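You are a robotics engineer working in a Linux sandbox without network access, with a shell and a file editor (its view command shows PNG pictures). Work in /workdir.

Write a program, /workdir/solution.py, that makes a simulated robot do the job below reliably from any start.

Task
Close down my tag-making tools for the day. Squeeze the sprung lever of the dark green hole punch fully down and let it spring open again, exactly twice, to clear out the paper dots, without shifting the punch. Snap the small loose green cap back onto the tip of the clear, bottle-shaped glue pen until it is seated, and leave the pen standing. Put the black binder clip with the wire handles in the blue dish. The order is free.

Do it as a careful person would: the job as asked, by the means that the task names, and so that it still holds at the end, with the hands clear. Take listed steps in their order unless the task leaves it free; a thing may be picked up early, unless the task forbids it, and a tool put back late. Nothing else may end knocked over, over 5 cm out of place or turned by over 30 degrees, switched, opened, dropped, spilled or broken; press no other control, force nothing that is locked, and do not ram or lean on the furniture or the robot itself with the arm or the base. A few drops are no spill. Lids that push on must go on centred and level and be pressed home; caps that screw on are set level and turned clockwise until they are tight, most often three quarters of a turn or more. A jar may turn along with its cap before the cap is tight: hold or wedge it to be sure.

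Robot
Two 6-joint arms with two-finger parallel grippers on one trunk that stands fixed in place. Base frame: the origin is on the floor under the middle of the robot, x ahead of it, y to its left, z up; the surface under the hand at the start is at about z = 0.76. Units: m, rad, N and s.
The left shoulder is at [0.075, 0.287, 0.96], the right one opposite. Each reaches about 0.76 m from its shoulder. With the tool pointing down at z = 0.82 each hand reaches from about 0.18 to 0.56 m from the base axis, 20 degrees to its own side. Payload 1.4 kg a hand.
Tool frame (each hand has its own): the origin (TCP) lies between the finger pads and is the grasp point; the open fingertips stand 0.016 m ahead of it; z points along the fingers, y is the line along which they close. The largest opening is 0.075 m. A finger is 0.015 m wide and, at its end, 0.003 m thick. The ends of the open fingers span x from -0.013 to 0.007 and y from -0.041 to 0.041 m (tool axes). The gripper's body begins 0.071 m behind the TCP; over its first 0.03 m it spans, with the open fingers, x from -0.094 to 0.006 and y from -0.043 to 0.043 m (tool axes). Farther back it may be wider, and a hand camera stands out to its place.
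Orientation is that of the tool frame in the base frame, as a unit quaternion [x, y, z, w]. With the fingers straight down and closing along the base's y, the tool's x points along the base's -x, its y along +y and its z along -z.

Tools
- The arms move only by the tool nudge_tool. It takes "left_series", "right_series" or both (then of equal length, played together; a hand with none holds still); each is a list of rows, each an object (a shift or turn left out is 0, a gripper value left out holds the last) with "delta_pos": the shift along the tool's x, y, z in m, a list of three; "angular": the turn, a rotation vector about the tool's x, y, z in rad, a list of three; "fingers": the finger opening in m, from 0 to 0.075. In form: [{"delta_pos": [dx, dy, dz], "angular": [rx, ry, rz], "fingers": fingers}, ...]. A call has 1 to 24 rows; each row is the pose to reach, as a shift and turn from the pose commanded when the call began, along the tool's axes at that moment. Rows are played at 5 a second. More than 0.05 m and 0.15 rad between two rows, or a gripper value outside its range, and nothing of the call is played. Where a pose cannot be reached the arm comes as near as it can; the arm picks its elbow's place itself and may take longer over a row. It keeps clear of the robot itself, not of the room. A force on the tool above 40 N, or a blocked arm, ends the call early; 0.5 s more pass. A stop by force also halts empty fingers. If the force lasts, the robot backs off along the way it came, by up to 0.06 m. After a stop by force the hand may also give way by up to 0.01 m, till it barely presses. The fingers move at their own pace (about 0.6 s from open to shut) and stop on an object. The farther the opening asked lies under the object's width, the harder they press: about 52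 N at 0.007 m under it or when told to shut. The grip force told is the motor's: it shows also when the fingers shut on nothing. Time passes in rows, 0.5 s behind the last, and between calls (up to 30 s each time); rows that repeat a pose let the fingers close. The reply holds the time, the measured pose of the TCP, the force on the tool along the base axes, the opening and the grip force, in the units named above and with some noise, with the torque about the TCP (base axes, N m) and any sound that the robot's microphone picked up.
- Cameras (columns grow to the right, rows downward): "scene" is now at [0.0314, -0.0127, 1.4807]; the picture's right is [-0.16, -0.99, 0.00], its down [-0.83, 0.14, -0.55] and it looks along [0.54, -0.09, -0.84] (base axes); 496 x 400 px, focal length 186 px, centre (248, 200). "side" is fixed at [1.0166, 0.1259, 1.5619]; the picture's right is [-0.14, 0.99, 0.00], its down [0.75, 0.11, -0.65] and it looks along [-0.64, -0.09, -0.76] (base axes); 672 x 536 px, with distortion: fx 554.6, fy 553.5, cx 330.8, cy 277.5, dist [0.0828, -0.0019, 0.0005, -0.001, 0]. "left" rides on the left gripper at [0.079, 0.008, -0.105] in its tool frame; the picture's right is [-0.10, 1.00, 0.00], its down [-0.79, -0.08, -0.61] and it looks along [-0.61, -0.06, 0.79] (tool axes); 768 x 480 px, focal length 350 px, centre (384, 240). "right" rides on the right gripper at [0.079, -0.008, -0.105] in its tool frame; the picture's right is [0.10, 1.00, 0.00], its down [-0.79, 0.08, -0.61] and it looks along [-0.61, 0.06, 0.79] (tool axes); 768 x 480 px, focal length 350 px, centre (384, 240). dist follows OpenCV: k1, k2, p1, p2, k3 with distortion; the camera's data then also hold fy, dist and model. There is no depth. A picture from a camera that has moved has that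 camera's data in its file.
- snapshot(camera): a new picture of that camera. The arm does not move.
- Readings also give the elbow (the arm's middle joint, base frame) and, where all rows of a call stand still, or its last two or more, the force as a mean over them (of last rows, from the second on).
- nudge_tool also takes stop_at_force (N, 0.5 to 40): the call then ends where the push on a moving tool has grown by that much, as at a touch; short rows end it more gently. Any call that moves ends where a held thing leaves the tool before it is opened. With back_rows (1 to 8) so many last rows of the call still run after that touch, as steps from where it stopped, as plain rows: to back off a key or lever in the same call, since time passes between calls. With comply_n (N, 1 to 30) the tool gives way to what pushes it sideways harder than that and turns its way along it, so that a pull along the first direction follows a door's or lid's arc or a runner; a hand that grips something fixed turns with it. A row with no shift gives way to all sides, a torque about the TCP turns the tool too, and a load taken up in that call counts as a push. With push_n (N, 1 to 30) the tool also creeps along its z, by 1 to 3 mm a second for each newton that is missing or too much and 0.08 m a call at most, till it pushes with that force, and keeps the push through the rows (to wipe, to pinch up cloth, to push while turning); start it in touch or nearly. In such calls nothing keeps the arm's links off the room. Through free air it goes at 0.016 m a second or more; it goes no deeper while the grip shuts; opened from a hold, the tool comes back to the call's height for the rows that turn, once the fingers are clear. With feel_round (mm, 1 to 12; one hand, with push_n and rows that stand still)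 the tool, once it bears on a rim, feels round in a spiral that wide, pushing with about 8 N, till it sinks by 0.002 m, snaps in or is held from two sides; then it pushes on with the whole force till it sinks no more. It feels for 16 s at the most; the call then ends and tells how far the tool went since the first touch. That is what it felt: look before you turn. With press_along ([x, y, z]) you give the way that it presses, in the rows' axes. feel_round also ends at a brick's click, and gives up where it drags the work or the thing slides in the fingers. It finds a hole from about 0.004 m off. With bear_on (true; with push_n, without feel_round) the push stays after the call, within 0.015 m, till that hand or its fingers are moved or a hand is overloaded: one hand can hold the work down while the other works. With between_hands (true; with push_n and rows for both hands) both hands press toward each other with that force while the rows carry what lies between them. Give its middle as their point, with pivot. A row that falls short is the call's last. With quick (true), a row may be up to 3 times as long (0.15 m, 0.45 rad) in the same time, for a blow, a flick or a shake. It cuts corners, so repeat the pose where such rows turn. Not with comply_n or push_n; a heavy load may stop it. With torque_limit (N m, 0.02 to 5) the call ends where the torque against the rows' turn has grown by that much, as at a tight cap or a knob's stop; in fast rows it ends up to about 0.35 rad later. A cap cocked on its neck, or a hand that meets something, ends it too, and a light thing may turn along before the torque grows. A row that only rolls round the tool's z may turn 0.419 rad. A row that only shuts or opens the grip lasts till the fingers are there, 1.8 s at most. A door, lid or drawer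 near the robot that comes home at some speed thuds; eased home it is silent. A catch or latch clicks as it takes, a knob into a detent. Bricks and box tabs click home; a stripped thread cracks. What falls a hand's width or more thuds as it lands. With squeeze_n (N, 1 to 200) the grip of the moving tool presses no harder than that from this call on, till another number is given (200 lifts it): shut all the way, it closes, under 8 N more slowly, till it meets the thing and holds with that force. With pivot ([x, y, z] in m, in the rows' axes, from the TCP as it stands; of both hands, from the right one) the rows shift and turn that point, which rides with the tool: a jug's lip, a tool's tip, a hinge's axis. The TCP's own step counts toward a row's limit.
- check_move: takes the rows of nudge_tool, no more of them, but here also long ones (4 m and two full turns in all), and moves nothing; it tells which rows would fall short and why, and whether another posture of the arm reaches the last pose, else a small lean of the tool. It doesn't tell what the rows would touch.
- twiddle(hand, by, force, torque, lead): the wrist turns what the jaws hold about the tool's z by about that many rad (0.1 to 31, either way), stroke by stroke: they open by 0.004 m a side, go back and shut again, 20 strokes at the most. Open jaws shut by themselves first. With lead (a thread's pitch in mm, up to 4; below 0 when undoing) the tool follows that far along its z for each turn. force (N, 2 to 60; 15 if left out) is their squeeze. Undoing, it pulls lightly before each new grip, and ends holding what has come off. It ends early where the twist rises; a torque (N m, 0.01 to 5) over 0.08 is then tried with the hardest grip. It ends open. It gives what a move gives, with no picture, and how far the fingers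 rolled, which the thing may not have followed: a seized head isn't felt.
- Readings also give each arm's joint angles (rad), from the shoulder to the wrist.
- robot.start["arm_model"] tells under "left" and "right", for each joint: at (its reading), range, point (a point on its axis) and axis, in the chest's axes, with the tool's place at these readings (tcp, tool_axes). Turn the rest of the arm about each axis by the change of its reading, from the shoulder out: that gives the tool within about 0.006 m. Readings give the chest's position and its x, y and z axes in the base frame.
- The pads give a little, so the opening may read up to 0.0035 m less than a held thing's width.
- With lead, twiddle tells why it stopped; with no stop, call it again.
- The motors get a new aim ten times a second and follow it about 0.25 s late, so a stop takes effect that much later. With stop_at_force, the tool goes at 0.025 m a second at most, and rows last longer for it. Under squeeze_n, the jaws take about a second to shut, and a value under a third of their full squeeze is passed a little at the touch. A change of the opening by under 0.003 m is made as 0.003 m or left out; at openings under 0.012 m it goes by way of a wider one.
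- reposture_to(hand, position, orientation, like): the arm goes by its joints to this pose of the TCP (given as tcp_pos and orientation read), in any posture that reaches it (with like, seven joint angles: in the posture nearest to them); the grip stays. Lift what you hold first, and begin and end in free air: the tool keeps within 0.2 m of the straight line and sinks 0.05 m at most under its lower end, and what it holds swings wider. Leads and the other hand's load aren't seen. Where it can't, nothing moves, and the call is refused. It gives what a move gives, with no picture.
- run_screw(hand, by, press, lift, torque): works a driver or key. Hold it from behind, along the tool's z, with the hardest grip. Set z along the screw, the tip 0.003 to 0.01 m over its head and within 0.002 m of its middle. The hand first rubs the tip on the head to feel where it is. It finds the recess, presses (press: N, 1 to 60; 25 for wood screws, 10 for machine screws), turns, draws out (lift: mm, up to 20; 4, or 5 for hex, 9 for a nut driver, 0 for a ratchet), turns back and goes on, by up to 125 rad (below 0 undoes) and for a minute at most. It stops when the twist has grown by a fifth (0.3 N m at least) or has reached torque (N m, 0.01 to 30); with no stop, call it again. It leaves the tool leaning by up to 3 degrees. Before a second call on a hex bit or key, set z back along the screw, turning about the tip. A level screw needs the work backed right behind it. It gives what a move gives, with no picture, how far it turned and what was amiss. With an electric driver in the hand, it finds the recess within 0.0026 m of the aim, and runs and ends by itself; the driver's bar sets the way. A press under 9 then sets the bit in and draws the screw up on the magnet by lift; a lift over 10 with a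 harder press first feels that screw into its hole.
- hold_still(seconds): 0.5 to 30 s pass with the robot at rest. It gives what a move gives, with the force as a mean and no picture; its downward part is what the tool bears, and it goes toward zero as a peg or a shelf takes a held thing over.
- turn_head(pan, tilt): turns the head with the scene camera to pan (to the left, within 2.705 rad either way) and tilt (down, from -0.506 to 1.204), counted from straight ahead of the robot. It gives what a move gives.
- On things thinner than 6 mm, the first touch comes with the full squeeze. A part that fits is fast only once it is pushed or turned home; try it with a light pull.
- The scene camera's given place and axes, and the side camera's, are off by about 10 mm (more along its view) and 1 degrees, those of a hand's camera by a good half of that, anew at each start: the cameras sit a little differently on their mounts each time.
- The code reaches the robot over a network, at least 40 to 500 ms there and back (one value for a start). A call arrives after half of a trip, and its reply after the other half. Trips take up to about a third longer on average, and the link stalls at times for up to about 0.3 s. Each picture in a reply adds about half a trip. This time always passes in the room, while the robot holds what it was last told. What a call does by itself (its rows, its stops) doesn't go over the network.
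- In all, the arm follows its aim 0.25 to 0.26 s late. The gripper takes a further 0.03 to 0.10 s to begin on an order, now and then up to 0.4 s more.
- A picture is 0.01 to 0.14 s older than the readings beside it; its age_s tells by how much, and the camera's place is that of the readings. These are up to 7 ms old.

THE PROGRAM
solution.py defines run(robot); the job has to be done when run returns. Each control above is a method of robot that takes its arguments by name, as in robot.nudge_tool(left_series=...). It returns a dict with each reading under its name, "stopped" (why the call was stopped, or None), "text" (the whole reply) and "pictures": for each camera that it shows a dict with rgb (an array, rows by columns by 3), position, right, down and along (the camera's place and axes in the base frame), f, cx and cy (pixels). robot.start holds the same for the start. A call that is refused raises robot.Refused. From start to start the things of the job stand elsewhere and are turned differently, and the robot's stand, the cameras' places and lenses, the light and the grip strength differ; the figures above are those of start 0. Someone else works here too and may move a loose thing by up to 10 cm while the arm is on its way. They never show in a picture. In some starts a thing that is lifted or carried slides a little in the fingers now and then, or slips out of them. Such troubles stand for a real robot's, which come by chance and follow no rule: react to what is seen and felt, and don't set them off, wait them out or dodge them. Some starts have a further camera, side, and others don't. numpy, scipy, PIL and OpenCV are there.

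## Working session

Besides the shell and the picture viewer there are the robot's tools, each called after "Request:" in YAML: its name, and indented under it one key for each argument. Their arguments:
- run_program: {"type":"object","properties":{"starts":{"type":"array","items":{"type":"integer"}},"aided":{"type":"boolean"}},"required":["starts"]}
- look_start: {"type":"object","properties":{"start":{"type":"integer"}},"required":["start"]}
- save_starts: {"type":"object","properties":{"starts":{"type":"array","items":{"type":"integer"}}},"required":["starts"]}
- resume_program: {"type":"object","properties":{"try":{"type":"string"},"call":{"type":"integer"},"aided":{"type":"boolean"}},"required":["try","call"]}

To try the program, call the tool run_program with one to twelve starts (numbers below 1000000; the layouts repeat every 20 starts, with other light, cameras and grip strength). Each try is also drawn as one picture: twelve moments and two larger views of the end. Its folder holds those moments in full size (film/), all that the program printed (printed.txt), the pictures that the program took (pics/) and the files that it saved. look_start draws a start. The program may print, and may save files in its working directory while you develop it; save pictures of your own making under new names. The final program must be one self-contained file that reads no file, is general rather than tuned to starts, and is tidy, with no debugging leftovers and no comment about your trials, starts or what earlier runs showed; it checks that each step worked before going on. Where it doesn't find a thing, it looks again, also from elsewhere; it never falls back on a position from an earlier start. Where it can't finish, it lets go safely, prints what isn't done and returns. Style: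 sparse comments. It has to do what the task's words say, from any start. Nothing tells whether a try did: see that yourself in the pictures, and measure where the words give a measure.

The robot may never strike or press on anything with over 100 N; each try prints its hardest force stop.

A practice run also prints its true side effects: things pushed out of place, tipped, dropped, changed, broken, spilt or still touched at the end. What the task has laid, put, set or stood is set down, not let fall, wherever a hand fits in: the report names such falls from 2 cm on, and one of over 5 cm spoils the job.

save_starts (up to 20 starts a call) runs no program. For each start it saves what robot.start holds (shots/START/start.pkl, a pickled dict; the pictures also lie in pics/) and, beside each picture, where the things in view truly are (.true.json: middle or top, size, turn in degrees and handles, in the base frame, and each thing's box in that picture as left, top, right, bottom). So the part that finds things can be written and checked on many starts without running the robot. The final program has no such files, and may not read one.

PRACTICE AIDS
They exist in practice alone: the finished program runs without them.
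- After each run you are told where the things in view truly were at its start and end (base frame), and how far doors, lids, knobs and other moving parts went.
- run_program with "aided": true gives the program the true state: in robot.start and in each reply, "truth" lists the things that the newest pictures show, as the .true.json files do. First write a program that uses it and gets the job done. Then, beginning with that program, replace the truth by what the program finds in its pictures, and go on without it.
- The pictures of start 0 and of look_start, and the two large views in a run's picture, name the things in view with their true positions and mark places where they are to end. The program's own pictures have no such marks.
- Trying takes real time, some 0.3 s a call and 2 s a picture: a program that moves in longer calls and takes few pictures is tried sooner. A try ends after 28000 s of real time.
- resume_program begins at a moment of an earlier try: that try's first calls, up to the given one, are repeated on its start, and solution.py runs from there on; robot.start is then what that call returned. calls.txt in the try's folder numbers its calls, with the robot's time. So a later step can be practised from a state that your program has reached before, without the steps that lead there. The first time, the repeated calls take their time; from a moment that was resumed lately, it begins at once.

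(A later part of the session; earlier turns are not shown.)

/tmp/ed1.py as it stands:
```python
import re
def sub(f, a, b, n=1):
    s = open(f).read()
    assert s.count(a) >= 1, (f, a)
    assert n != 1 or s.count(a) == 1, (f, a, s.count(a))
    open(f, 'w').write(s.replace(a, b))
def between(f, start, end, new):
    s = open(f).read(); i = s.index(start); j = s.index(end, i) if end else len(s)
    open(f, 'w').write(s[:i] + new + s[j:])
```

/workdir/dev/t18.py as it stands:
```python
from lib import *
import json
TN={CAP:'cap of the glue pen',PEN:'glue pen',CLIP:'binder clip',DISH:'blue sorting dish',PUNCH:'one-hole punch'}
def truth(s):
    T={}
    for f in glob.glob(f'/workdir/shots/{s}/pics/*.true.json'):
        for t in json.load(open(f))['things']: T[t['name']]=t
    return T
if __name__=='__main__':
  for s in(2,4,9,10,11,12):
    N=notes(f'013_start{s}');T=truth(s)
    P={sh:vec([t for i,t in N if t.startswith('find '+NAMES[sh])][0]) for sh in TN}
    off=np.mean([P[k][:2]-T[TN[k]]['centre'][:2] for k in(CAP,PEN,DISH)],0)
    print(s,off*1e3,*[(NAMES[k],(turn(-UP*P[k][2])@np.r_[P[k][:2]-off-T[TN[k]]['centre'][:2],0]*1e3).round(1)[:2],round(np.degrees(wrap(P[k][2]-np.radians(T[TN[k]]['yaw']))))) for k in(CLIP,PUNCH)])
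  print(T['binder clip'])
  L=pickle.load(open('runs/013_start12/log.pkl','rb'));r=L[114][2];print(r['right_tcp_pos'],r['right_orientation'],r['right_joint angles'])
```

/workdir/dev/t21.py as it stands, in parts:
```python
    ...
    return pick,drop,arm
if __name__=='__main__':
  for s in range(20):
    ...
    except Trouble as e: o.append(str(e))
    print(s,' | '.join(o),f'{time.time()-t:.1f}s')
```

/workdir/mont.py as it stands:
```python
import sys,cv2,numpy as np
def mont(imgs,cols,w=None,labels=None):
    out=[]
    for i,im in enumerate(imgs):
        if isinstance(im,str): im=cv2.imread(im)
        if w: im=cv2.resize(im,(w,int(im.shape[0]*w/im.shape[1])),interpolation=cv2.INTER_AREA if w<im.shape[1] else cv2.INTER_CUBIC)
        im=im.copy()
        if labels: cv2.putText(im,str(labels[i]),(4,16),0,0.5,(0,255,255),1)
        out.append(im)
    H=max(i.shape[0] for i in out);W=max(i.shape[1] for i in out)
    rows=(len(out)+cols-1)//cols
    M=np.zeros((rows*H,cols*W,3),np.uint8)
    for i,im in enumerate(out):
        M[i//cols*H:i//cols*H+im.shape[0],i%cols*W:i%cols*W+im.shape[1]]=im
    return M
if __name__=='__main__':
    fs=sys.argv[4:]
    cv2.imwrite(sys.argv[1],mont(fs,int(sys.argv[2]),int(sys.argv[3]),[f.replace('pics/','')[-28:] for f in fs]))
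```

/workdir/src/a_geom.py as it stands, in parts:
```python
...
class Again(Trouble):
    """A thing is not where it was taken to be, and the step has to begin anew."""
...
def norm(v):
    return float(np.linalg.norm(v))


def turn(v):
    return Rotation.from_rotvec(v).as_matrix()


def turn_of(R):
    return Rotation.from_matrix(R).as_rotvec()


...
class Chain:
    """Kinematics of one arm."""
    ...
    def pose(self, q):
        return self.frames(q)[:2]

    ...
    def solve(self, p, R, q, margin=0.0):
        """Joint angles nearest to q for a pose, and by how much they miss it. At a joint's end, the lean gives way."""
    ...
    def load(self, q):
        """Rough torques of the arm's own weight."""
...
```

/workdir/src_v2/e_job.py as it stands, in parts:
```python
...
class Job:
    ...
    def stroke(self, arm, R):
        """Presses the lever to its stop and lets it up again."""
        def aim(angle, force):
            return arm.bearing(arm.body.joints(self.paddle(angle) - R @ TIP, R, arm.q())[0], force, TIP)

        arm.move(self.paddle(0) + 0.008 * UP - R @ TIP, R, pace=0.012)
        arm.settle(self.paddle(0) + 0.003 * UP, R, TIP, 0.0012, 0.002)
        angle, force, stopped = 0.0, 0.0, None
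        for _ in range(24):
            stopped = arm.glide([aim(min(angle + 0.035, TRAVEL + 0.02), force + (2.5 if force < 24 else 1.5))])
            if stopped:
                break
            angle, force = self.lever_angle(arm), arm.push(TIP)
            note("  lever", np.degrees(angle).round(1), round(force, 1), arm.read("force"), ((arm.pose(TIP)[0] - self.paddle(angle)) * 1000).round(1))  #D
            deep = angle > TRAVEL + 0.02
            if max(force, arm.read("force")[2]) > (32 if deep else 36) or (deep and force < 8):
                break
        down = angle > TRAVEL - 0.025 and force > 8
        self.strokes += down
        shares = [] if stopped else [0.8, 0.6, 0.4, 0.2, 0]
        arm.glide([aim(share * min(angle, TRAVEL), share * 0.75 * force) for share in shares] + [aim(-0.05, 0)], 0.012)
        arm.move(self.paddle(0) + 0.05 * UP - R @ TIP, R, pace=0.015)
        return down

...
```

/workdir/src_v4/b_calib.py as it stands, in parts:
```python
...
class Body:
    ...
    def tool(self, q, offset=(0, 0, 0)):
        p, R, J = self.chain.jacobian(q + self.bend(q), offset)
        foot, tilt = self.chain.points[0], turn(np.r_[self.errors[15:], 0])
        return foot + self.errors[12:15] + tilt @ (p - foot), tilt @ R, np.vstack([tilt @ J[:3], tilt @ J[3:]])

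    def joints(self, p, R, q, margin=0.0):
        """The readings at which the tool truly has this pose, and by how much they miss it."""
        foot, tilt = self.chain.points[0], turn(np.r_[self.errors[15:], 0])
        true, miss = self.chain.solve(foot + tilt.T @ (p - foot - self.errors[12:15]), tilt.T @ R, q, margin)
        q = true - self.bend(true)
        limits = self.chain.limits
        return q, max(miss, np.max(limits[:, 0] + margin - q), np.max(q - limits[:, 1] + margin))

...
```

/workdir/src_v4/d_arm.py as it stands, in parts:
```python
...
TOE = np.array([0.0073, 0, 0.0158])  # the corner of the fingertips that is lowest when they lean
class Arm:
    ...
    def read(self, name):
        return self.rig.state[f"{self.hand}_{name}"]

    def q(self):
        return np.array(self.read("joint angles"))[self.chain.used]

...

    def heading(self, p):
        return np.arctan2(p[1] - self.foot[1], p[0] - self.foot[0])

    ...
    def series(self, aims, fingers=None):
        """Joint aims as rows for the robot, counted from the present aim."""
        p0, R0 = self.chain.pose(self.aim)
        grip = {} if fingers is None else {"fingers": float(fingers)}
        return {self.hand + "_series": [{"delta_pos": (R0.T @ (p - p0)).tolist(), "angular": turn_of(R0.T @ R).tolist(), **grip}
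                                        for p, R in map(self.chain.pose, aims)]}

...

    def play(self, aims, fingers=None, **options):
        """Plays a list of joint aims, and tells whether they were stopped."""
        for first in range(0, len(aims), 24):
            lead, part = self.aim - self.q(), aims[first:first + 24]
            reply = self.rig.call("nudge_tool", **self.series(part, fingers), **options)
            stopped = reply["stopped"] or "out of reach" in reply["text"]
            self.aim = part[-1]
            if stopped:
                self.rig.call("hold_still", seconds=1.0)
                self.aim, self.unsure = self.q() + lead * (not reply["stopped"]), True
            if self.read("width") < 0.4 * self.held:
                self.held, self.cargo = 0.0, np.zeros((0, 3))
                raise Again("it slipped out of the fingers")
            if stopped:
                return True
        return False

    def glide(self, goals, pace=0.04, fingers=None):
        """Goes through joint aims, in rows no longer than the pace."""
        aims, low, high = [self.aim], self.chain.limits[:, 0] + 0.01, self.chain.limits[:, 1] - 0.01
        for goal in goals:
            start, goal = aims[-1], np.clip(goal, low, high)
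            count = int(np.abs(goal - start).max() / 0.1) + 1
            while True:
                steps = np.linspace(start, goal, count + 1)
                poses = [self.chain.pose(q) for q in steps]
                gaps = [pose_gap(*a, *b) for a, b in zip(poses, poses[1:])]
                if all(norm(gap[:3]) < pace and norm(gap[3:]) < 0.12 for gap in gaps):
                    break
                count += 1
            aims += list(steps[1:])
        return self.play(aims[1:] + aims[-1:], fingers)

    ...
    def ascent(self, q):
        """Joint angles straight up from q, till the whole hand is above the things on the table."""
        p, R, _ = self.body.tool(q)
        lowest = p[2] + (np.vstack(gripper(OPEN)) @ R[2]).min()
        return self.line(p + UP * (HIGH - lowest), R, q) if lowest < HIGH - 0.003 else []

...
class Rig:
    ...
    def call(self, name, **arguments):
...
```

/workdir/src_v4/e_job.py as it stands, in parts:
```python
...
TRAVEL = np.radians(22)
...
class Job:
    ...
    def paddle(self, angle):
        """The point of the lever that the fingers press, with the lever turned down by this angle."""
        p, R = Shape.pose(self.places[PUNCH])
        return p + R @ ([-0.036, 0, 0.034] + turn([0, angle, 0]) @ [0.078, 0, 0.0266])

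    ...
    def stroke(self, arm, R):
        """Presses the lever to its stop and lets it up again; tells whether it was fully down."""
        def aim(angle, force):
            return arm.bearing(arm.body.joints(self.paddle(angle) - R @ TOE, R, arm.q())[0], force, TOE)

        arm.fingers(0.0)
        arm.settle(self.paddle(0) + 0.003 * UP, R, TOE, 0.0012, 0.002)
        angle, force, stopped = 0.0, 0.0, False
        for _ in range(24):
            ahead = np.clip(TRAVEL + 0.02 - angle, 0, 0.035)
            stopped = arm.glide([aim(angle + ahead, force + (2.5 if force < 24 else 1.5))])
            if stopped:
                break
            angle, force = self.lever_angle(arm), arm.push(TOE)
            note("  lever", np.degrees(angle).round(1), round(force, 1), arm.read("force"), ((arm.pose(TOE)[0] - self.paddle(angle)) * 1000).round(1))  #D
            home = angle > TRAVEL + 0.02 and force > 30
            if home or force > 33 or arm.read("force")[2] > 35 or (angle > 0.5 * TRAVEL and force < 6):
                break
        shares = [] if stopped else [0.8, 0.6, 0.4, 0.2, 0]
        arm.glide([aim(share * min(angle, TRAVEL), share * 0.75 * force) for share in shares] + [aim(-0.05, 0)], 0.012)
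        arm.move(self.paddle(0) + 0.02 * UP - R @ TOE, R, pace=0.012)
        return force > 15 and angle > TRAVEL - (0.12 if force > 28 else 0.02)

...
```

```bash
cd /workdir/dev && export OMP_NUM_THREADS=1 OPENBLAS_NUM_THREADS=1 && cat > t43.py <<'E'
import t21
from t21 import *
_st=Job.stance;dev=[]
def st(self,arm,options,*a,**k):
    b=_st(self,arm,options,*a,**k)
    if b:
        p,R=b[1:3];q=arm.joints(p,R)[0];P=[arm.body.tool(x)[:2] for x in arm.ascent(q)]
        dev.append((round(max(norm((x[0]-p)[:2]) for x in P)*1000),round(max(norm(turn_of(x[1]@R.T)) for x in P),2),round(P[-1][0][2],3)))
    return b
Job.stance=st
src=open('/workdir/dev/t21.py').read().split("if __name__=='__main__':")[1].replace("print(s,","print(s,max(dev),dev.clear() or '',")
exec('if 1:'+src)
E
python3 t43.py > /tmp/plan_after.txt 2>&1; cat /tmp/plan_after.txt
```

```text
0 (3, 0.06, np.float64(0.931))  cap L lean 0.42 tw 0.00 | clip 0.55 L lean 0.75 tw -0.27 sk -0.00 room 0.023 bank 0.00 | drop 1.02 L lean 0.82 tw 0.00 | punch R lean 0.30 tw -0.01 3.1s
1 (1, 0.03, np.float64(0.932))  cap R lean 0.42 tw 0.00 | clip 1.37 L lean 0.45 tw 0.86 sk 0.00 room 0.005 bank 0.00 | drop 0.00 L lean 0.45 tw 0.00 | punch R lean 0.30 tw -0.01 1.0s
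2 (0, 0.0, np.float64(0.933))  cap L lean 0.32 tw -0.30 | clip 0.28 L lean 0.55 tw -0.89 sk -0.00 room 0.026 bank 0.00 | drop 0.23 L lean 0.70 tw 0.00 | punch R lean 0.30 tw -0.01 0.9s
3 (0, 0.0, np.float64(0.933))  cap L lean 0.72 tw -0.30 | clip 0.20 L lean 0.45 tw 1.03 sk 0.00 room 0.061 bank 0.00 | drop 0.00 L lean 0.45 tw 0.00 | punch R lean 0.30 tw -0.02 1.0s
4 (2, 0.04, np.float64(0.932))  cap L lean 0.42 tw 0.00 | clip 0.36 L lean 0.65 tw -0.79 sk -0.00 room 0.039 bank 0.00 | drop 0.00 L lean 0.65 tw 0.00 | punch R lean 0.45 tw -0.01 0.7s
5 (0, 0.0, np.float64(0.933))  cap R lean 0.42 tw 0.30 | clip 0.20 L lean 0.45 tw -0.69 sk -0.00 room 0.060 bank 0.00 | drop 0.22 L lean 0.60 tw 0.00 | punch R lean 0.30 tw -0.01 0.8s
6 (1, 0.03, np.float64(0.932))  cap L lean 0.32 tw 0.00 | clip 0.50 L lean 0.45 tw 1.03 sk 0.00 room 0.023 bank 0.00 | drop 0.22 L lean 0.60 tw 0.00 | punch R lean 0.30 tw -0.02 0.9s
7 (0, 0.0, np.float64(0.933))  cap L lean 0.72 tw -0.60 | clip 0.36 L lean 0.55 tw 1.01 sk -0.00 room 0.034 bank 0.00 | drop 0.23 L lean 0.70 tw 0.00 | punch R lean 0.30 tw -0.01 1.0s
8 (0, 0.0, np.float64(0.933))  cap L lean 0.62 tw 0.00 | clip 0.09 L lean 0.45 tw 0.42 sk 0.00 room 0.058 bank 0.00 | drop 0.22 L lean 0.60 tw 0.00 | punch R lean 0.30 tw -0.01 1.1s
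9 (0, 0.0, np.float64(0.933))  cap R lean 0.42 tw 0.00 | clip 0.29 L lean 0.65 tw -0.44 sk 0.00 room 0.039 bank 0.00 | drop 0.00 L lean 0.65 tw 0.00 | punch R lean 0.30 tw -0.01 0.8s
10 (2, 0.06, np.float64(0.932))  cap R lean 0.72 tw 0.00 | NOPICK | punch R lean 0.30 tw -0.01 2.9s
11 (0, 0.0, np.float64(0.933))  cap L lean 0.62 tw -0.60 | clip 0.52 L lean 0.45 tw -0.24 sk 0.00 room 0.017 bank 0.00 | drop 0.00 L lean 0.45 tw 0.00 | punch R lean 0.30 tw -0.01 1.1s
12 (1, 0.02, np.float64(0.932))  cap R lean 0.42 tw 0.00 | clip 0.06 L lean 0.45 tw -0.30 sk 0.00 room 0.037 bank 0.00 | drop 0.00 L lean 0.45 tw 0.00 | punch R lean 0.60 tw 0.88 1.1s
13 (2, 0.06, np.float64(0.932))  cap R lean 0.42 tw 0.00 | clip 0.23 L lean 0.55 tw 0.33 sk 0.00 room 0.054 bank 0.00 | drop 0.00 L lean 0.55 tw 0.00 | punch R lean 0.45 tw 0.29 1.0s
14 (4, 0.11, np.float64(0.931))  cap L lean 0.52 tw 0.00 | clip 0.13 L lean 0.45 tw 0.67 sk 0.00 room 0.061 bank 0.00 | drop 0.00 L lean 0.45 tw 0.00 | punch R lean 0.30 tw -0.01 1.3s
15 (1, 0.04, np.float64(0.932))  cap L lean 0.42 tw 0.00 | clip 0.04 L lean 0.45 tw -0.20 sk 0.00 room 0.060 bank 0.00 | drop 0.22 L lean 0.60 tw 0.00 | punch R lean 0.45 tw -0.00 0.8s
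16 (1, 0.03, np.float64(0.932))  cap L lean 0.42 tw 0.00 | clip 0.47 L lean 0.55 tw -0.26 sk -0.00 room 0.020 bank 0.00 | drop 0.00 L lean 0.55 tw 0.00 | punch R lean 0.30 tw -0.01 0.8s
17 (1, 0.01, np.float64(0.932))  cap L lean 0.32 tw 0.30 | clip 0.59 L lean 0.65 tw 0.24 sk 0.15 room 0.032 bank 0.00 | drop 0.00 L lean 0.65 tw 0.00 | punch R lean 0.30 tw -0.01 1.3s
18 (3, 0.06, np.float64(0.932))  cap L lean 0.62 tw -0.60 | clip 0.47 L lean 0.55 tw 1.45 sk 0.00 room 0.051 bank 0.00 | drop 0.00 L lean 0.55 tw 0.00 | punch R lean 0.30 tw -0.01 1.0s
19 (0, 0.0, np.float64(0.933))  cap R lean 0.42 tw 0.00 | clip 0.53 L lean 0.65 tw 0.16 sk -0.00 room 0.020 bank 0.00 | drop 0.00 L lean 0.65 tw 0.00 | punch R lean 0.30 tw -0.01 0.8s
```

```bash
cd /workdir && python3 - <<'E'
exec(open('/tmp/ed1.py').read())
f='src/d_arm.py'
between(f,'    def play(self','    def glide(self','''    def play(self, aims, fingers=None, **options):
        """Plays a list of joint aims; gives the reason if they were stopped."""
        for first in range(0, len(aims), 24):
            lead, part = self.aim - self.q(), aims[first:first + 24]
            reply = self.rig.call("nudge_tool", **self.series(part, fingers), **options)
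            stopped = reply["stopped"] or ("out of reach" in reply["text"] and "out of reach")
            self.aim = part[-1]
            if stopped:
                self.rig.call("hold_still", seconds=1.0)
                self.aim, self.unsure = self.q() + lead * (not reply["stopped"]), True
            if self.read("width") < 0.4 * self.held:
                self.held, self.cargo = 0.0, np.zeros((0, 3))
                raise Again("it slipped out of the fingers")
            if stopped:
                return stopped
        return None

''')
f='src/e_job.py'
sub(f,'''        angle, force, stopped = 0.0, 0.0, False
        for _ in range(24):
            ahead = np.clip(TRAVEL + 0.02 - angle, 0, 0.035)
            stopped = arm.glide([aim(angle + ahead, force + (2.5 if force < 24 else 1.5))])
            if stopped:
                break
''','''        angle, force, stopped = 0.0, 0.0, None
        for _ in range(24):
            ahead, stood = np.clip(TRAVEL + 0.02 - angle, 0, 0.035), arm.q()
            stopped = arm.glide([aim(angle + ahead, force + (2.5 if force < 24 else 1.5))])
            if stopped:
                if "blocked" in stopped:  # the robot now aims at where the hand stood, though the spring lifts it
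                    arm.aim, arm.unsure = stood, False
                break
''')
E
cat > dev/lever1.py <<'E'


Job.pen_capped = lambda s: True
Job.clip_stowed = lambda s: True
_wp = Job.work_punch
def _one(self):
    self.strokes = 1
    return _wp(self)
Job.work_punch = _one
E
./build.sh dev/rec.py dev/lever1.py; grep -n "blocked" runs/017_start15/notes.txt runs/019_start15/notes.txt | cut -c1-200; python3 - <<'E'
import pickle
L=pickle.load(open('/workdir/runs/020_start35/log.pkl','rb'));print(repr(L[56][2]['stopped']))
E
```

```text
runs/017_start15/notes.txt:78:[133] REPLY ['stopped in row 2 (right hand): the arm was blocked (hand on something outside); the commanded pose is now the measured one']
runs/017_start15/notes.txt:95:[164] REPLY ['stopped in row 2 (right hand): the arm was blocked (hand on something outside); the commanded pose is now the measured one']
runs/019_start15/notes.txt:155:[207] REPLY ['stopped in row 2 (right hand): the arm was blocked (hand on something outside); the commanded pose is now the measured one']
runs/019_start15/notes.txt:174:[235] REPLY ['stopped in row 2 (right hand): the arm was blocked (hand on something outside); the commanded pose is now the measured one']
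'stopped in row 2 (right hand): the arm was blocked (hand on something outside); the commanded pose is now the measured one'
```

Request:
run_program:
  starts: [15,35,55]

```text
start 15: the program ran to its end; ended at 122 s after 63 calls; force stops 0; side effects: none; picture: runs/021_start15/film.png
truly, at the start (base frame, m): punch lever middle [0.57, -0.15, 0.81], turned to -0.0 degrees (shut 0.0, open 22.0); glue pen middle [0.42, -0.022, 0.817], turned 6.0 degrees; binder clip middle [0.451, 0.147, 0.768], turned 57.0 degrees; blue sorting dish middle [0.623, 0.196, 0.776], turned -10.0 degrees; cap of the glue pen middle [0.55, 0.08, 0.769], turned -90.0 degrees; one-hole punch middle [0.555, -0.15, 0.78], turned -90.0 degrees
truly, at the end (base frame, m): punch lever middle [0.572, -0.15, 0.81], turned to -0.0 degrees (shut 0.0, open 22.0); glue pen middle [0.42, -0.022, 0.817], turned 6.0 degrees; binder clip middle [0.451, 0.147, 0.768], turned 57.0 degrees; blue sorting dish middle [0.623, 0.196, 0.776], turned -10.0 degrees
truly, parts that move: punch lever turns from 0 (shut) to 22 (open) degrees: -0 at the start, -0 to 22 on the way, -0 at the end; blue side tab of the game carton turns from -5 (shut) to 150 (open) degrees: -0 at the start, -0 to -0 on the way, -0 at the end; barcode flap of the game carton turns from -5 (shut) to 150 (open) degrees: -0 at the start, -0 to -0 on the way, -0 at the end; stapler arm turns from 0 (shut) to 7 (open) degrees: -0 at the start, -0 to -0 on the way, -0 at the end; staple magazine turns from 0 (shut) to 4 (open) degrees: -0 at the start, -0 to -0 on the way, -0 at the end

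start 35: the program ran to its end; ended at 112 s after 63 calls; force stops 0; side effects: none; picture: runs/021_start35/film.png
truly, at the start (base frame, m): punch lever middle [0.57, -0.15, 0.81], turned to -0.0 degrees (shut 0.0, open 22.0); glue pen middle [0.42, -0.022, 0.817], turned 6.0 degrees; binder clip middle [0.451, 0.147, 0.768], turned 57.0 degrees; blue sorting dish middle [0.623, 0.196, 0.776], turned -10.0 degrees; cap of the glue pen middle [0.55, 0.08, 0.769], turned -90.0 degrees
truly, at the end (base frame, m): punch lever middle [0.571, -0.15, 0.81], turned to -0.0 degrees (shut 0.0, open 22.0); glue pen middle [0.42, -0.022, 0.817], turned 6.0 degrees; binder clip middle [0.451, 0.147, 0.768], turned 57.0 degrees; blue sorting dish middle [0.623, 0.196, 0.776], turned -10.0 degrees
truly, parts that move: punch lever turns from 0 (shut) to 22 (open) degrees: -0 at the start, -0 to 22 on the way, -0 at the end; blue side tab of the game carton turns from -5 (shut) to 150 (open) degrees: -0 at the start, -0 to -0 on the way, -0 at the end; barcode flap of the game carton turns from -5 (shut) to 150 (open) degrees: -0 at the start, -0 to -0 on the way, -0 at the end; stapler arm turns from 0 (shut) to 7 (open) degrees: -0 at the start, -0 to -0 on the way, -0 at the end; staple magazine turns from 0 (shut) to 4 (open) degrees: -0 at the start, -0 to -0 on the way, -0 at the end

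start 55: the program ran to its end; ended at 109 s after 64 calls; force stops 0; side effects: none; picture: runs/021_start55/film.png
truly, at the start (base frame, m): punch lever middle [0.57, -0.15, 0.81], turned to -0.0 degrees (shut 0.0, open 22.0); glue pen middle [0.42, -0.022, 0.817], turned 6.0 degrees; binder clip middle [0.451, 0.147, 0.768], turned 57.0 degrees; blue sorting dish middle [0.623, 0.196, 0.776], turned -10.0 degrees; cap of the glue pen middle [0.55, 0.08, 0.769], turned -90.0 degrees
truly, at the end (base frame, m): punch lever middle [0.575, -0.15, 0.81], turned to -0.0 degrees (shut 0.0, open 22.0); glue pen middle [0.42, -0.022, 0.817], turned 6.0 degrees; binder clip middle [0.451, 0.147, 0.768], turned 57.0 degrees; blue sorting dish middle [0.623, 0.196, 0.776], turned -10.0 degrees
truly, parts that move: punch lever turns from 0 (shut) to 22 (open) degrees: -0 at the start, -0 to 22 on the way, -0 at the end; blue side tab of the game carton turns from -5 (shut) to 150 (open) degrees: -0 at the start, -0 to -0 on the way, -0 at the end; barcode flap of the game carton turns from -5 (shut) to 150 (open) degrees: -0 at the start, -0 to -0 on the way, -0 at the end; stapler arm turns from 0 (shut) to 7 (open) degrees: -0 at the start, -0 to -0 on the way, -0 at the end; staple magazine turns from 0 (shut) to 4 (open) degrees: -0 at the start, -0 to -0 on the way, -0 at the end
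```

```bash
cd /workdir && for s in 15 35 55; do echo $s; grep -v TRUE runs/021_start$s/notes.txt | cut -c1-130 | tail -19; done
```

```text
15
[34] find binder clip 5 [np.float64(0.85)] [0.4691 0.1348 2.5936]
[34] find blue dish 6 [np.float64(0.84)] [0.6273 0.1915 0.    ]
[35] plan punch 1.9974318604490746 right [ 0.4205  0.1113 -0.9004]
[37]   check glue pen 0.71 1.0 [0.2 0.1 0. ] 0.71
[40]   BLIND hole punch
[42]   check hole punch 0.89 0.22 [-0.3 -1.8 65.1] 0.85
[45]   settle 2 [-0.4  0.3 -1.8  2.1 -5.3  2.2]
[46]   lever 2.1 2.4 [6.3, 1.3, 4.0] [-1.2 -0.5 -0.4]
[47]   lever 2.4 5.3 [-3.1, -1.3, 5.3] [-1.4 -0.1 -0.4]
[48]   lever 4.9 7.6 [-2.0, 0.0, 7.8] [-1.4 -0.6 -0.4]
[49]   lever 8.1 9.8 [-1.2, -1.1, 10.9] [-1.8 -1.4 -0.3]
[50]   lever 10.6 12.3 [-3.9, -0.7, 13.1] [-2.4 -0.4 -0.3]
[51]   lever 13.6 14.7 [-7.2, -2.0, 15.3] [-2.  -1.7 -0.2]
[52]   lever 18.2 16.6 [0.1, 0.3, 18.6] [-2.4 -1.7 -0. ]
[53]   lever 20.4 19.2 [-3.5, 0.2, 20.6] [-2.2 -1.7  0.1]
[54]   lever 23.5 21.8 [-3.2, 0.0, 23.3] [-3.3 -2.   0.3]
[55] REPLY ['heard: thud']
[55]   lever 26.7 23.8 [-1.3, -0.7, 26.6] [-4.3 -2.4  0.6]
[56] REPLY ['stopped in row 2 (right hand): the arm was blocked (hand on something outside); the commanded pose is now the measure
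35
[34] find binder clip 5 [np.float64(0.83)] [0.4691 0.1339 2.5817]
[34] find blue dish 6 [np.float64(0.85)] [0.6271 0.19   0.    ]
[35] plan punch 1.996084888822195 right [ 0.4206  0.1107 -0.9004]
[37]   check glue pen 0.71 1.0 [-0.3 -0.5  0. ] 0.71
[40]   BLIND hole punch
[42]   check hole punch 0.89 0.21 [-0.8 -2.3 83.5] 0.84
[45]   settle 2 [  0.6   0.3  -0.5   3.2 -10.   -1.6]
[46]   lever 3.1 2.2 [1.5, -0.2, 2.2] [-1.2 -1.  -0.3]
[47]   lever 4.1 4.9 [-3.3, -0.2, 4.5] [-2.  -0.6 -0.5]
[48]   lever 6.4 7.3 [-0.1, 1.2, 8.9] [-2.2 -2.2 -0.5]
[49]   lever 8.4 9.8 [-3.4, -1.5, 10.4] [-1.9 -2.  -0.4]
[50]   lever 12.0 12.0 [-1.3, -0.1, 13.5] [-2.3 -2.  -0.3]
[51]   lever 14.4 14.5 [-6.4, -2.6, 14.5] [-2.6 -2.4 -0.2]
[52]   lever 17.7 16.8 [-5.3, -1.6, 18.6] [-3.5 -1.4 -0.1]
[53]   lever 21.6 19.1 [0.6, -0.7, 21.4] [-3.3 -1.7  0.2]
[54]   lever 24.3 21.6 [-2.9, -1.3, 23.9] [-3.8 -2.7  0.4]
[55] REPLY ['heard: thud']
[55]   lever 27.3 23.9 [-2.1, -0.9, 26.3] [-4.2 -2.9  0.6]
[56] REPLY ['stopped in row 2 (right hand): the arm was blocked (hand on something outside); the commanded pose is now the measure
55
[34] find binder clip 5 [np.float64(0.82)] [0.4691 0.1364 2.5879]
[34] find blue dish 6 [np.float64(0.85)] [0.6272 0.1933 0.    ]
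[35] plan punch 2.000660435215634 right [ 0.4202  0.1124 -0.9004]
[37]   check glue pen 0.68 1.0 [0.4 0.3 0. ] 0.68
[40]   BLIND hole punch
[42]   check hole punch 0.89 0.12 [-0.4 -3.  98.7] 0.82
[46]   settle 3 [-0.3  0.   0.6  2.9 -8.9 -0.3]
[47]   lever 1.5 2.7 [6.2, 1.8, 5.3] [-0.1 -0.1 -0. ]
[48]   lever 2.0 5.7 [-1.1, -0.1, 6.3] [-0.2  0.1 -0.1]
[49]   lever 5.6 7.6 [-2.2, -0.1, 8.8] [-0.7 -0.9 -0.2]
[50]   lever 7.9 10.0 [-2.1, 0.5, 10.1] [-1.2  0.2 -0.2]
[51]   lever 10.5 12.3 [0.0, -0.1, 12.5] [-1.1 -0.8 -0.2]
[52]   lever 13.7 14.5 [-3.1, -0.6, 14.2] [-1.7 -0.6 -0.2]
[53]   lever 16.7 16.9 [-3.3, -0.1, 17.8] [-2.  -0.8 -0.1]
[54]   lever 19.7 19.1 [-3.4, -0.6, 20.7] [-1.6 -0.5  0. ]
[55]   lever 23.8 21.1 [-2.4, -0.4, 22.2] [-2.7 -1.2  0.2]
[56] REPLY ['heard: thud']
[56]   lever 26.1 23.1 [-5.2, -1.3, 24.5] [-3.  -2.5  0.4]
[57] REPLY ['stopped in row 2 (right hand): the arm was blocked (hand on something outside); the commanded pose is now the measure
```

```bash
cd /workdir/dev && export OMP_NUM_THREADS=1 OPENBLAS_NUM_THREADS=1 && cat > t44.py <<'E'
from lib import *
hand='right'
for run in ('017_start15','019_start15','020_start35','021_start15','021_start35','021_start55'):
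    L=pickle.load(open(f'runs/{run}/log.pkl','rb'))
    st=L[0][2]
    ch=Chain(st['arm_model'][hand],np.array(st['chest position']))
    qp=np.array(st[hand+'_joint angles'])[ch.used]
    p,R=ch.pose(qp);rows=[]
    for i,(n,kw,r) in enumerate(L):
        if n=='nudge_tool' and hand+'_series' in kw:
            row=kw[hand+'_series'][-1];p=p+R@row['delta_pos'];R=R@turn(row['angular'])
            q=np.array(r[hand+'_joint angles'])[ch.used];pm,Rm=ch.pose(qp);pa,Ra=ch.pose(q)
            qa=ch.solve(p,R,q,-1)[0]
            rows.append(f"{run} {i} before {norm(p-pm)*1000:.1f} {norm(turn_of(R@Rm.T)):.3f} {(qa-qp)[1]:.3f} after {norm(p-pa)*1000:.1f} {norm(turn_of(R@Ra.T)):.3f} {(qa-q)[1]:.3f} F {r[hand+'_force'][2]} {(r['stopped'] or '')[:18]}")
            qp=q
            if r['stopped'] and 'blocked' in r['stopped']:
                print('\n'.join(rows[-2:]));break
E
python3 t44.py
```

```text
017_start15 132 before 145.5 0.351 0.183 after 139.8 0.347 0.181 F 27.1 
017_start15 133 before 149.7 0.364 0.192 after 177.6 0.420 0.238 F 7.7 stopped in row 2 (
019_start15 206 before 143.0 0.346 0.182 after 138.5 0.339 0.173 F 26.4 
019_start15 207 before 149.4 0.356 0.184 after 177.4 0.412 0.235 F 8.7 stopped in row 2 (
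020_start35 55 before 136.9 0.326 0.173 after 134.0 0.325 0.173 F 25.3 
020_start35 56 before 149.7 0.358 0.191 after 180.1 0.431 0.233 F 8.3 stopped in row 2 (
021_start15 55 before 139.9 0.334 0.174 after 135.6 0.329 0.172 F 26.6 
021_start15 56 before 151.5 0.359 0.189 after 181.9 0.435 0.237 F 6.6 stopped in row 2 (
021_start35 55 before 139.1 0.330 0.173 after 135.5 0.326 0.169 F 26.3 
021_start35 56 before 151.9 0.358 0.187 after 182.0 0.430 0.231 F 7.1 stopped in row 2 (
021_start55 56 before 136.5 0.333 0.177 after 133.4 0.328 0.172 F 24.5 
021_start55 57 before 148.1 0.357 0.188 after 177.7 0.428 0.234 F 8.7 stopped in row 2 (
```

```bash
cd /workdir && python3 - <<'E'
exec(open('/tmp/ed1.py').read())
f='src/d_arm.py'
sub(f,'def glide(self, goals, pace=0.04, fingers=None):','def glide(self, goals, pace=0.04, fingers=None, linger=1):')
sub(f,'return self.play(aims[1:] + aims[-1:], fingers)','return self.play(aims[1:] + aims[-1:] * linger, fingers)')
sub(f,'''    def heading(self, p):''','''    def lag(self):
        return norm(self.chain.pose(self.aim)[0] - self.chain.pose(self.q())[0])

    def heading(self, p):''')
f='src/e_job.py'
sub(f,"force + (2.5 if force < 24 else 1.5))])","force + (2.5 if force < 24 else 1.5))], linger=0)")
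sub(f,"home = angle > TRAVEL + 0.02 and force > 30","home = angle > TRAVEL + 0.02 and (force > 30 or arm.lag() > 0.142)")
sub(f,'''((arm.pose(TOE)[0] - self.paddle(angle)) * 1000).round(1))  #D''','''((arm.pose(TOE)[0] - self.paddle(angle)) * 1000).round(1), round(arm.lag(), 3))  #D''')
E
cat > dev/lever2.py <<'E'


Job.pen_capped = lambda s: True
Job.clip_stowed = lambda s: True
E
./build.sh dev/rec.py dev/lever2.py
```

```text
(no output)
```

Request:
run_program:
  starts: [15,55]

```text
start 15: the program ran to its end; ended at 1377 s after 864 calls; force stops 0; side effects: none; picture: runs/022_start15/film.png
truly, at the start (base frame, m): punch lever middle [0.57, -0.15, 0.81], turned to -0.0 degrees (shut 0.0, open 22.0); glue pen middle [0.42, -0.022, 0.817], turned 6.0 degrees; binder clip middle [0.451, 0.147, 0.768], turned 57.0 degrees; blue sorting dish middle [0.623, 0.196, 0.776], turned -10.0 degrees; cap of the glue pen middle [0.55, 0.08, 0.769], turned -90.0 degrees; one-hole punch middle [0.555, -0.15, 0.78], turned -90.0 degrees
truly, at the end (base frame, m): punch lever middle [0.572, -0.15, 0.81], turned to -0.0 degrees (shut 0.0, open 22.0); glue pen middle [0.42, -0.022, 0.817], turned 6.0 degrees; binder clip middle [0.451, 0.147, 0.768], turned 57.0 degrees; blue sorting dish middle [0.623, 0.196, 0.776], turned -10.0 degrees
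truly, parts that move: punch lever turns from 0 (shut) to 22 (open) degrees: -0 at the start, -0 to 22 on the way, -0 at the end; blue side tab of the game carton turns from -5 (shut) to 150 (open) degrees: -0 at the start, -0 to -0 on the way, -0 at the end; barcode flap of the game carton turns from -5 (shut) to 150 (open) degrees: -0 at the start, -0 to -0 on the way, -0 at the end; stapler arm turns from 0 (shut) to 7 (open) degrees: -0 at the start, -0 to -0 on the way, -0 at the end; staple magazine turns from 0 (shut) to 4 (open) degrees: -0 at the start, -0 to -0 on the way, -0 at the end
Not done: working the punch twice (the lever did not go fully down).

start 55: the program ran to its end; ended at 130 s after 89 calls; force stops 0; side effects: none; picture: runs/022_start55/film.png
truly, at the start (base frame, m): punch lever middle [0.57, -0.15, 0.81], turned to -0.0 degrees (shut 0.0, open 22.0); glue pen middle [0.42, -0.022, 0.817], turned 6.0 degrees; binder clip middle [0.451, 0.147, 0.768], turned 57.0 degrees; blue sorting dish middle [0.623, 0.196, 0.776], turned -10.0 degrees; cap of the glue pen middle [0.55, 0.08, 0.769], turned -90.0 degrees
truly, at the end (base frame, m): punch lever middle [0.573, -0.15, 0.81], turned to -0.0 degrees (shut 0.0, open 22.0); glue pen middle [0.42, -0.022, 0.817], turned 6.0 degrees; binder clip middle [0.451, 0.147, 0.768], turned 57.0 degrees; blue sorting dish middle [0.623, 0.196, 0.776], turned -10.0 degrees
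truly, parts that move: punch lever turns from 0 (shut) to 22 (open) degrees: -0 at the start, -0 to 22 on the way, -0 at the end; blue side tab of the game carton turns from -5 (shut) to 150 (open) degrees: -0 at the start, -0 to -0 on the way, -0 at the end; barcode flap of the game carton turns from -5 (shut) to 150 (open) degrees: -0 at the start, -0 to -0 on the way, -0 at the end; stapler arm turns from 0 (shut) to 7 (open) degrees: -0 at the start, -0 to -0 on the way, -0 at the end; staple magazine turns from 0 (shut) to 4 (open) degrees: -0 at the start, -0 to -0 on the way, -0 at the end
```

```bash
cd /workdir && for s in 15 55; do echo $s; grep -v TRUE runs/022_start$s/notes.txt | cut -c1-130 | grep -v "lever [0-9]\." | grep -v "lever 1" | tail -19; done
```

```text
15
[843]   lever -108.3 18.0 [8.1, 2.3, -1.2] [-0.6 -9.8  1. ] 0.086
[844]   lever -118.0 17.2 [5.6, 0.5, 0.0] [-3.1 -8.7  3. ] 0.083
[845]   lever -123.3 17.0 [3.8, 0.4, -0.7] [-4.7 -9.2  3.7] 0.083
[846]   lever -128.1 16.7 [4.1, 0.1, 0.8] [-5.1 -8.4  3.4] 0.082
[847]   lever -130.5 16.6 [4.1, 0.2, -1.2] [-4.9 -7.8  3. ] 0.082
[848]   lever -132.4 16.6 [4.4, 1.0, -1.0] [-5.4 -8.5  3. ] 0.082
[849]   lever -132.9 17.0 [2.8, 0.3, -0.8] [-5.1 -7.6  2.8] 0.084
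[850]   lever -133.7 17.1 [1.6, 0.1, -0.3] [-5.2 -7.4  2.8] 0.085
[851]   lever -134.3 17.2 [2.5, 0.5, 1.1] [-5.1 -7.4  2.7] 0.086
[852]   lever -135.3 17.1 [2.4, 0.0, 1.1] [-5.6 -7.8  2.8] 0.085
[853]   lever -135.4 17.4 [2.1, -0.1, -0.2] [-5.4 -7.8  2.7] 0.086
[854]   lever -135.7 17.5 [1.0, -0.6, 0.9] [-5.4 -7.   2.7] 0.087
[855]   lever -135.6 17.7 [-0.1, -0.9, 0.5] [-5.4 -7.3  2.6] 0.088
[856]   lever -135.6 17.9 [1.5, -0.6, 1.4] [-5.5 -6.9  2.7] 0.089
[857]   lever -136.4 17.9 [-2.8, -2.2, 0.0] [-5.7 -7.1  2.7] 0.089
[858]   lever -136.5 18.3 [0.7, -0.3, 0.7] [-5.8 -6.8  2.7] 0.09
[859]   lever -137.6 18.3 [0.1, -0.7, 2.1] [-6.3 -7.6  2.8] 0.09
[860]   lever -138.3 18.3 [-2.3, -1.2, 3.3] [-5.9 -8.1  2.6] 0.09
[863] AGAIN the lever did not go fully down
55
[34] find hole punch 4 [np.float64(0.79)] [ 0.5609 -0.1546 -0.0019]
[34] find binder clip 5 [np.float64(0.82)] [0.4691 0.1352 2.5826]
[34] find blue dish 6 [np.float64(0.85)] [0.6274 0.1919 0.    ]
[35] plan punch 1.9986910656308818 right [ 0.4204  0.1116 -0.9004]
[37]   check glue pen 0.68 1.0 [0.6 0.2 0. ] 0.68
[40]   BLIND hole punch
[42]   check hole punch 0.89 0.16 [-0.4 -3.  92.1] 0.83
[50]   settle 7 [  0.5   0.2   0.5   3.4 -10.3  -0.2]
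[59]   lever 23.9 20.5 [-0.3, -0.1, 24.2] [-3.2 -3.   0.3] 0.119
[60] REPLY ['heard: thud']
[60]   lever 25.5 22.9 [-5.1, -0.9, 24.2] [-3.2 -1.9  0.4] 0.131
[61]   lever 30.5 24.6 [-6.3, -2.0, 26.7] [-4.2 -3.2  0.9] 0.14
[62] REPLY ['stopped in row 1 (right hand): the arm was blocked (hand on something outside); the commanded pose is now the measure
[67]   check hole punch 0.89 0.14 [ 1.7 -2.6 96.1] 0.83
[71]   settle 3 [ -0.3   1.    0.1   7.4 -18.5  -0.4]
[80]   lever 21.7 21.6 [-3.1, -2.0, 23.5] [-0.7 -3.8  0. ] 0.125
[81] REPLY ['heard: thud']
[81]   lever 26.1 23.7 [-1.9, -0.1, 25.7] [-2.5 -3.3  0.3] 0.136
[82] REPLY ['stopped in row 1 (right hand): the arm was blocked (hand on something outside); the commanded pose is now the measure
```

```bash
cd /workdir && grep -v TRUE runs/022_start15/notes.txt | cut -c1-150 | sed -n 7,75p
```

```text
[35] plan punch 1.9979634533153579 right [ 0.4204  0.1115 -0.9004]
[37]   check glue pen 0.72 1.0 [ 0.2 -0.   0. ] 0.72
[40]   BLIND hole punch
[42]   check hole punch 0.89 0.15 [-0.2 -2.6 91. ] 0.85
[45]   settle 2 [ 0.2 -0.1 -1.9  2.8 -9.6  0.7]
[46]   lever 2.2 2.5 [8.0, 1.4, 5.7] [-0.  -1.4 -0. ] 0.014
[47]   lever 4.3 4.9 [-10.2, -2.6, 4.8] [-1.1 -0.3 -0.3] 0.029
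[48]   lever 5.1 7.8 [2.2, 0.0, 7.7] [-0.3 -0.7 -0.1] 0.045
[49]   lever 8.8 9.7 [4.0, 1.1, 10.2] [-1.  -1.3 -0.2] 0.058
[50]   lever 11.8 12.1 [0.3, -0.7, 12.7] [-1.6 -1.6 -0.2] 0.07
[51]   lever 15.0 14.2 [4.0, 0.8, 15.6] [-1.9 -0.5 -0.1] 0.083
[52]   lever 17.7 16.6 [-7.2, -1.6, 17.7] [-2.2 -0.5 -0. ] 0.096
[53]   lever 20.6 18.9 [0.1, -0.1, 21.2] [-1.9 -0.8  0.1] 0.11
[54] REPLY ['heard: thud']
[54]   lever 23.6 21.3 [-4.3, -1.0, 22.8] [-2.5 -2.2  0.2] 0.123
[55]   lever 26.0 23.4 [-4.5, -1.5, 25.8] [-2.9 -2.7  0.4] 0.134
[56] REPLY ['stopped in row 1 (right hand): the arm was blocked (hand on something outside); the commanded pose is now the measured one']
[61]   check hole punch 0.9 0.26 [ 1.1 -1.3 61.5] 0.86
[69]   settle 7 [ 1.5 -0.1  1.1 -4.4 -0.1 -2.7]
[70]   lever 1.1 2.4 [-12.2, -1.9, 2.3] [-1.4 -0.5 -0.5] 0.014
[71]   lever 2.7 4.8 [1.1, 0.5, 6.3] [-0.8 -0.2 -0.2] 0.029
[72]   lever 6.7 6.4 [0.9, 0.3, 10.5] [-1.6 -1.2 -0.4] 0.039
[73]   lever 8.4 8.7 [-7.9, -1.5, 10.4] [-1.7 -1.1 -0.3] 0.051
[74]   lever 10.6 10.9 [-3.5, 0.0, 11.4] [-1.5 -1.3 -0.2] 0.065
[75]   lever 14.9 12.6 [2.0, 0.1, 16.1] [-2.2 -1.5 -0.2] 0.075
[76]   lever 16.9 15.1 [-0.4, -1.2, 18.0] [-2.3 -1.3 -0.1] 0.087
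[77]   lever 20.1 17.4 [2.1, 0.7, 21.3] [-2.7 -0.4  0.1] 0.101
[78]   lever 22.3 20.0 [-6.1, -2.4, 22.7] [-2.6 -0.7  0.2] 0.115
[79] REPLY ['heard: thud']
[79]   lever 26.0 21.9 [-0.1, 0.2, 25.3] [-3.7 -2.   0.5] 0.126
[80]   lever 30.7 23.9 [-5.6, -0.7, 26.4] [-4.7 -2.6  1. ] 0.135
[81]   lever 8.8 31.5 [-2.9, -2.3, 8.7] [18.5  1.1  3.3] 0.192
[82]   lever 9.5 33.5 [-8.6, -2.4, 9.3] [ 1.9 -1.7  0.3] 0.19
[84] AGAIN the lever did not go fully down
[90] find hole punch 4 [0.6] None
[106] find hole punch 4 [np.float64(0.8)] [ 0.5625 -0.1557  0.0207]
[107] plan punch 2.002643185585436 right [ 0.4205  0.1112 -0.9004]
[109]   check glue pen 0.75 1.0 [-0.2 -0.2  0. ] 0.75
[112]   BLIND hole punch
[114]   BLIND hole punch
[127]   UNSETTLED [ -23.7   -6.2 -117.4 -108.6  407.7    0.2]
[128]   lever -33.6 18.9 [-13.2, -3.2, -2.2] [60.3  8.8 78.8] 0.135
[129]   lever -38.6 23.0 [-1.6, -1.4, 0.1] [ 4.6 -4.3  7. ] 0.121
[130]   lever -42.6 23.5 [-0.2, -0.1, 0.2] [ -7.5  -7.7 -14. ] 0.115
[131]   lever -46.5 21.7 [7.5, 2.2, -0.7] [-11.5  -8.4 -25.4] 0.103
[132]   lever -52.3 21.8 [5.3, 0.9, 0.6] [ -4.9  -8.2 -14.9] 0.104
[133]   lever -60.0 21.8 [6.7, 1.9, 0.3] [ -2.8  -9.1 -15.2] 0.101
[134]   lever -69.5 21.6 [10.8, 2.3, 0.7] [ -0.2  -8.3 -13.6] 0.098
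[135]   lever -80.3 21.5 [9.0, 2.0, 0.3] [ 1.6 -7.3 -8.7] 0.094
[136]   lever -91.2 21.2 [7.6, 1.9, -0.1] [ 1.9 -7.9 -4.8] 0.091
[137]   lever -101.9 20.6 [5.4, 1.8, -0.9] [ 0.8 -7.3 -1.1] 0.087
[138]   lever -110.1 20.2 [7.3, 1.3, -0.4] [-1.  -7.1  1.4] 0.084
[139]   lever -116.7 19.6 [5.1, 1.6, -0.3] [-2.5 -7.9  2.6] 0.082
[140]   lever -120.6 19.6 [5.9, 0.9, -0.8] [-3.4 -7.6  3. ] 0.082
[141]   lever -124.3 19.4 [4.7, 1.0, -0.4] [-3.1 -7.1  2.4] 0.081
[142]   lever -127.0 19.4 [5.9, 1.7, 1.0] [-3.2 -7.9  2.3] 0.081
[143]   lever -128.9 19.5 [3.8, 0.3, -0.1] [-3.  -7.3  2. ] 0.082
[144]   lever -131.3 19.4 [5.1, 1.2, -0.1] [-3.8 -7.2  2.3] 0.081
[145]   lever -132.7 19.5 [3.3, 1.2, -1.4] [-3.2 -7.7  1.8] 0.082
[146]   lever -133.6 19.6 [3.2, -0.2, 0.4] [-2.7 -6.9  1.5] 0.083
[147]   lever -133.9 20.0 [2.8, 0.2, 0.5] [-2.8 -7.   1.5] 0.084
[148]   lever -135.0 19.8 [3.3, 0.5, -0.3] [-2.7 -8.   1.4] 0.084
[149]   lever -136.1 19.8 [3.8, 0.4, 0.3] [-3.3 -7.6  1.6] 0.083
[150]   lever -136.2 20.2 [2.8, 0.9, -0.7] [-3.  -7.4  1.5] 0.085
[151]   lever -136.8 20.2 [4.3, 1.2, -0.9] [-2.9 -7.5  1.4] 0.085
[154] AGAIN the lever did not go fully down
[160] find hole punch 4 [0.6] None
[176] find hole punch 4 [np.float64(0.8)] [ 0.5625 -0.1554  0.0274]
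[177] plan punch 2.003043747691164 right [ 0.4204  0.1116 -0.9004]
```

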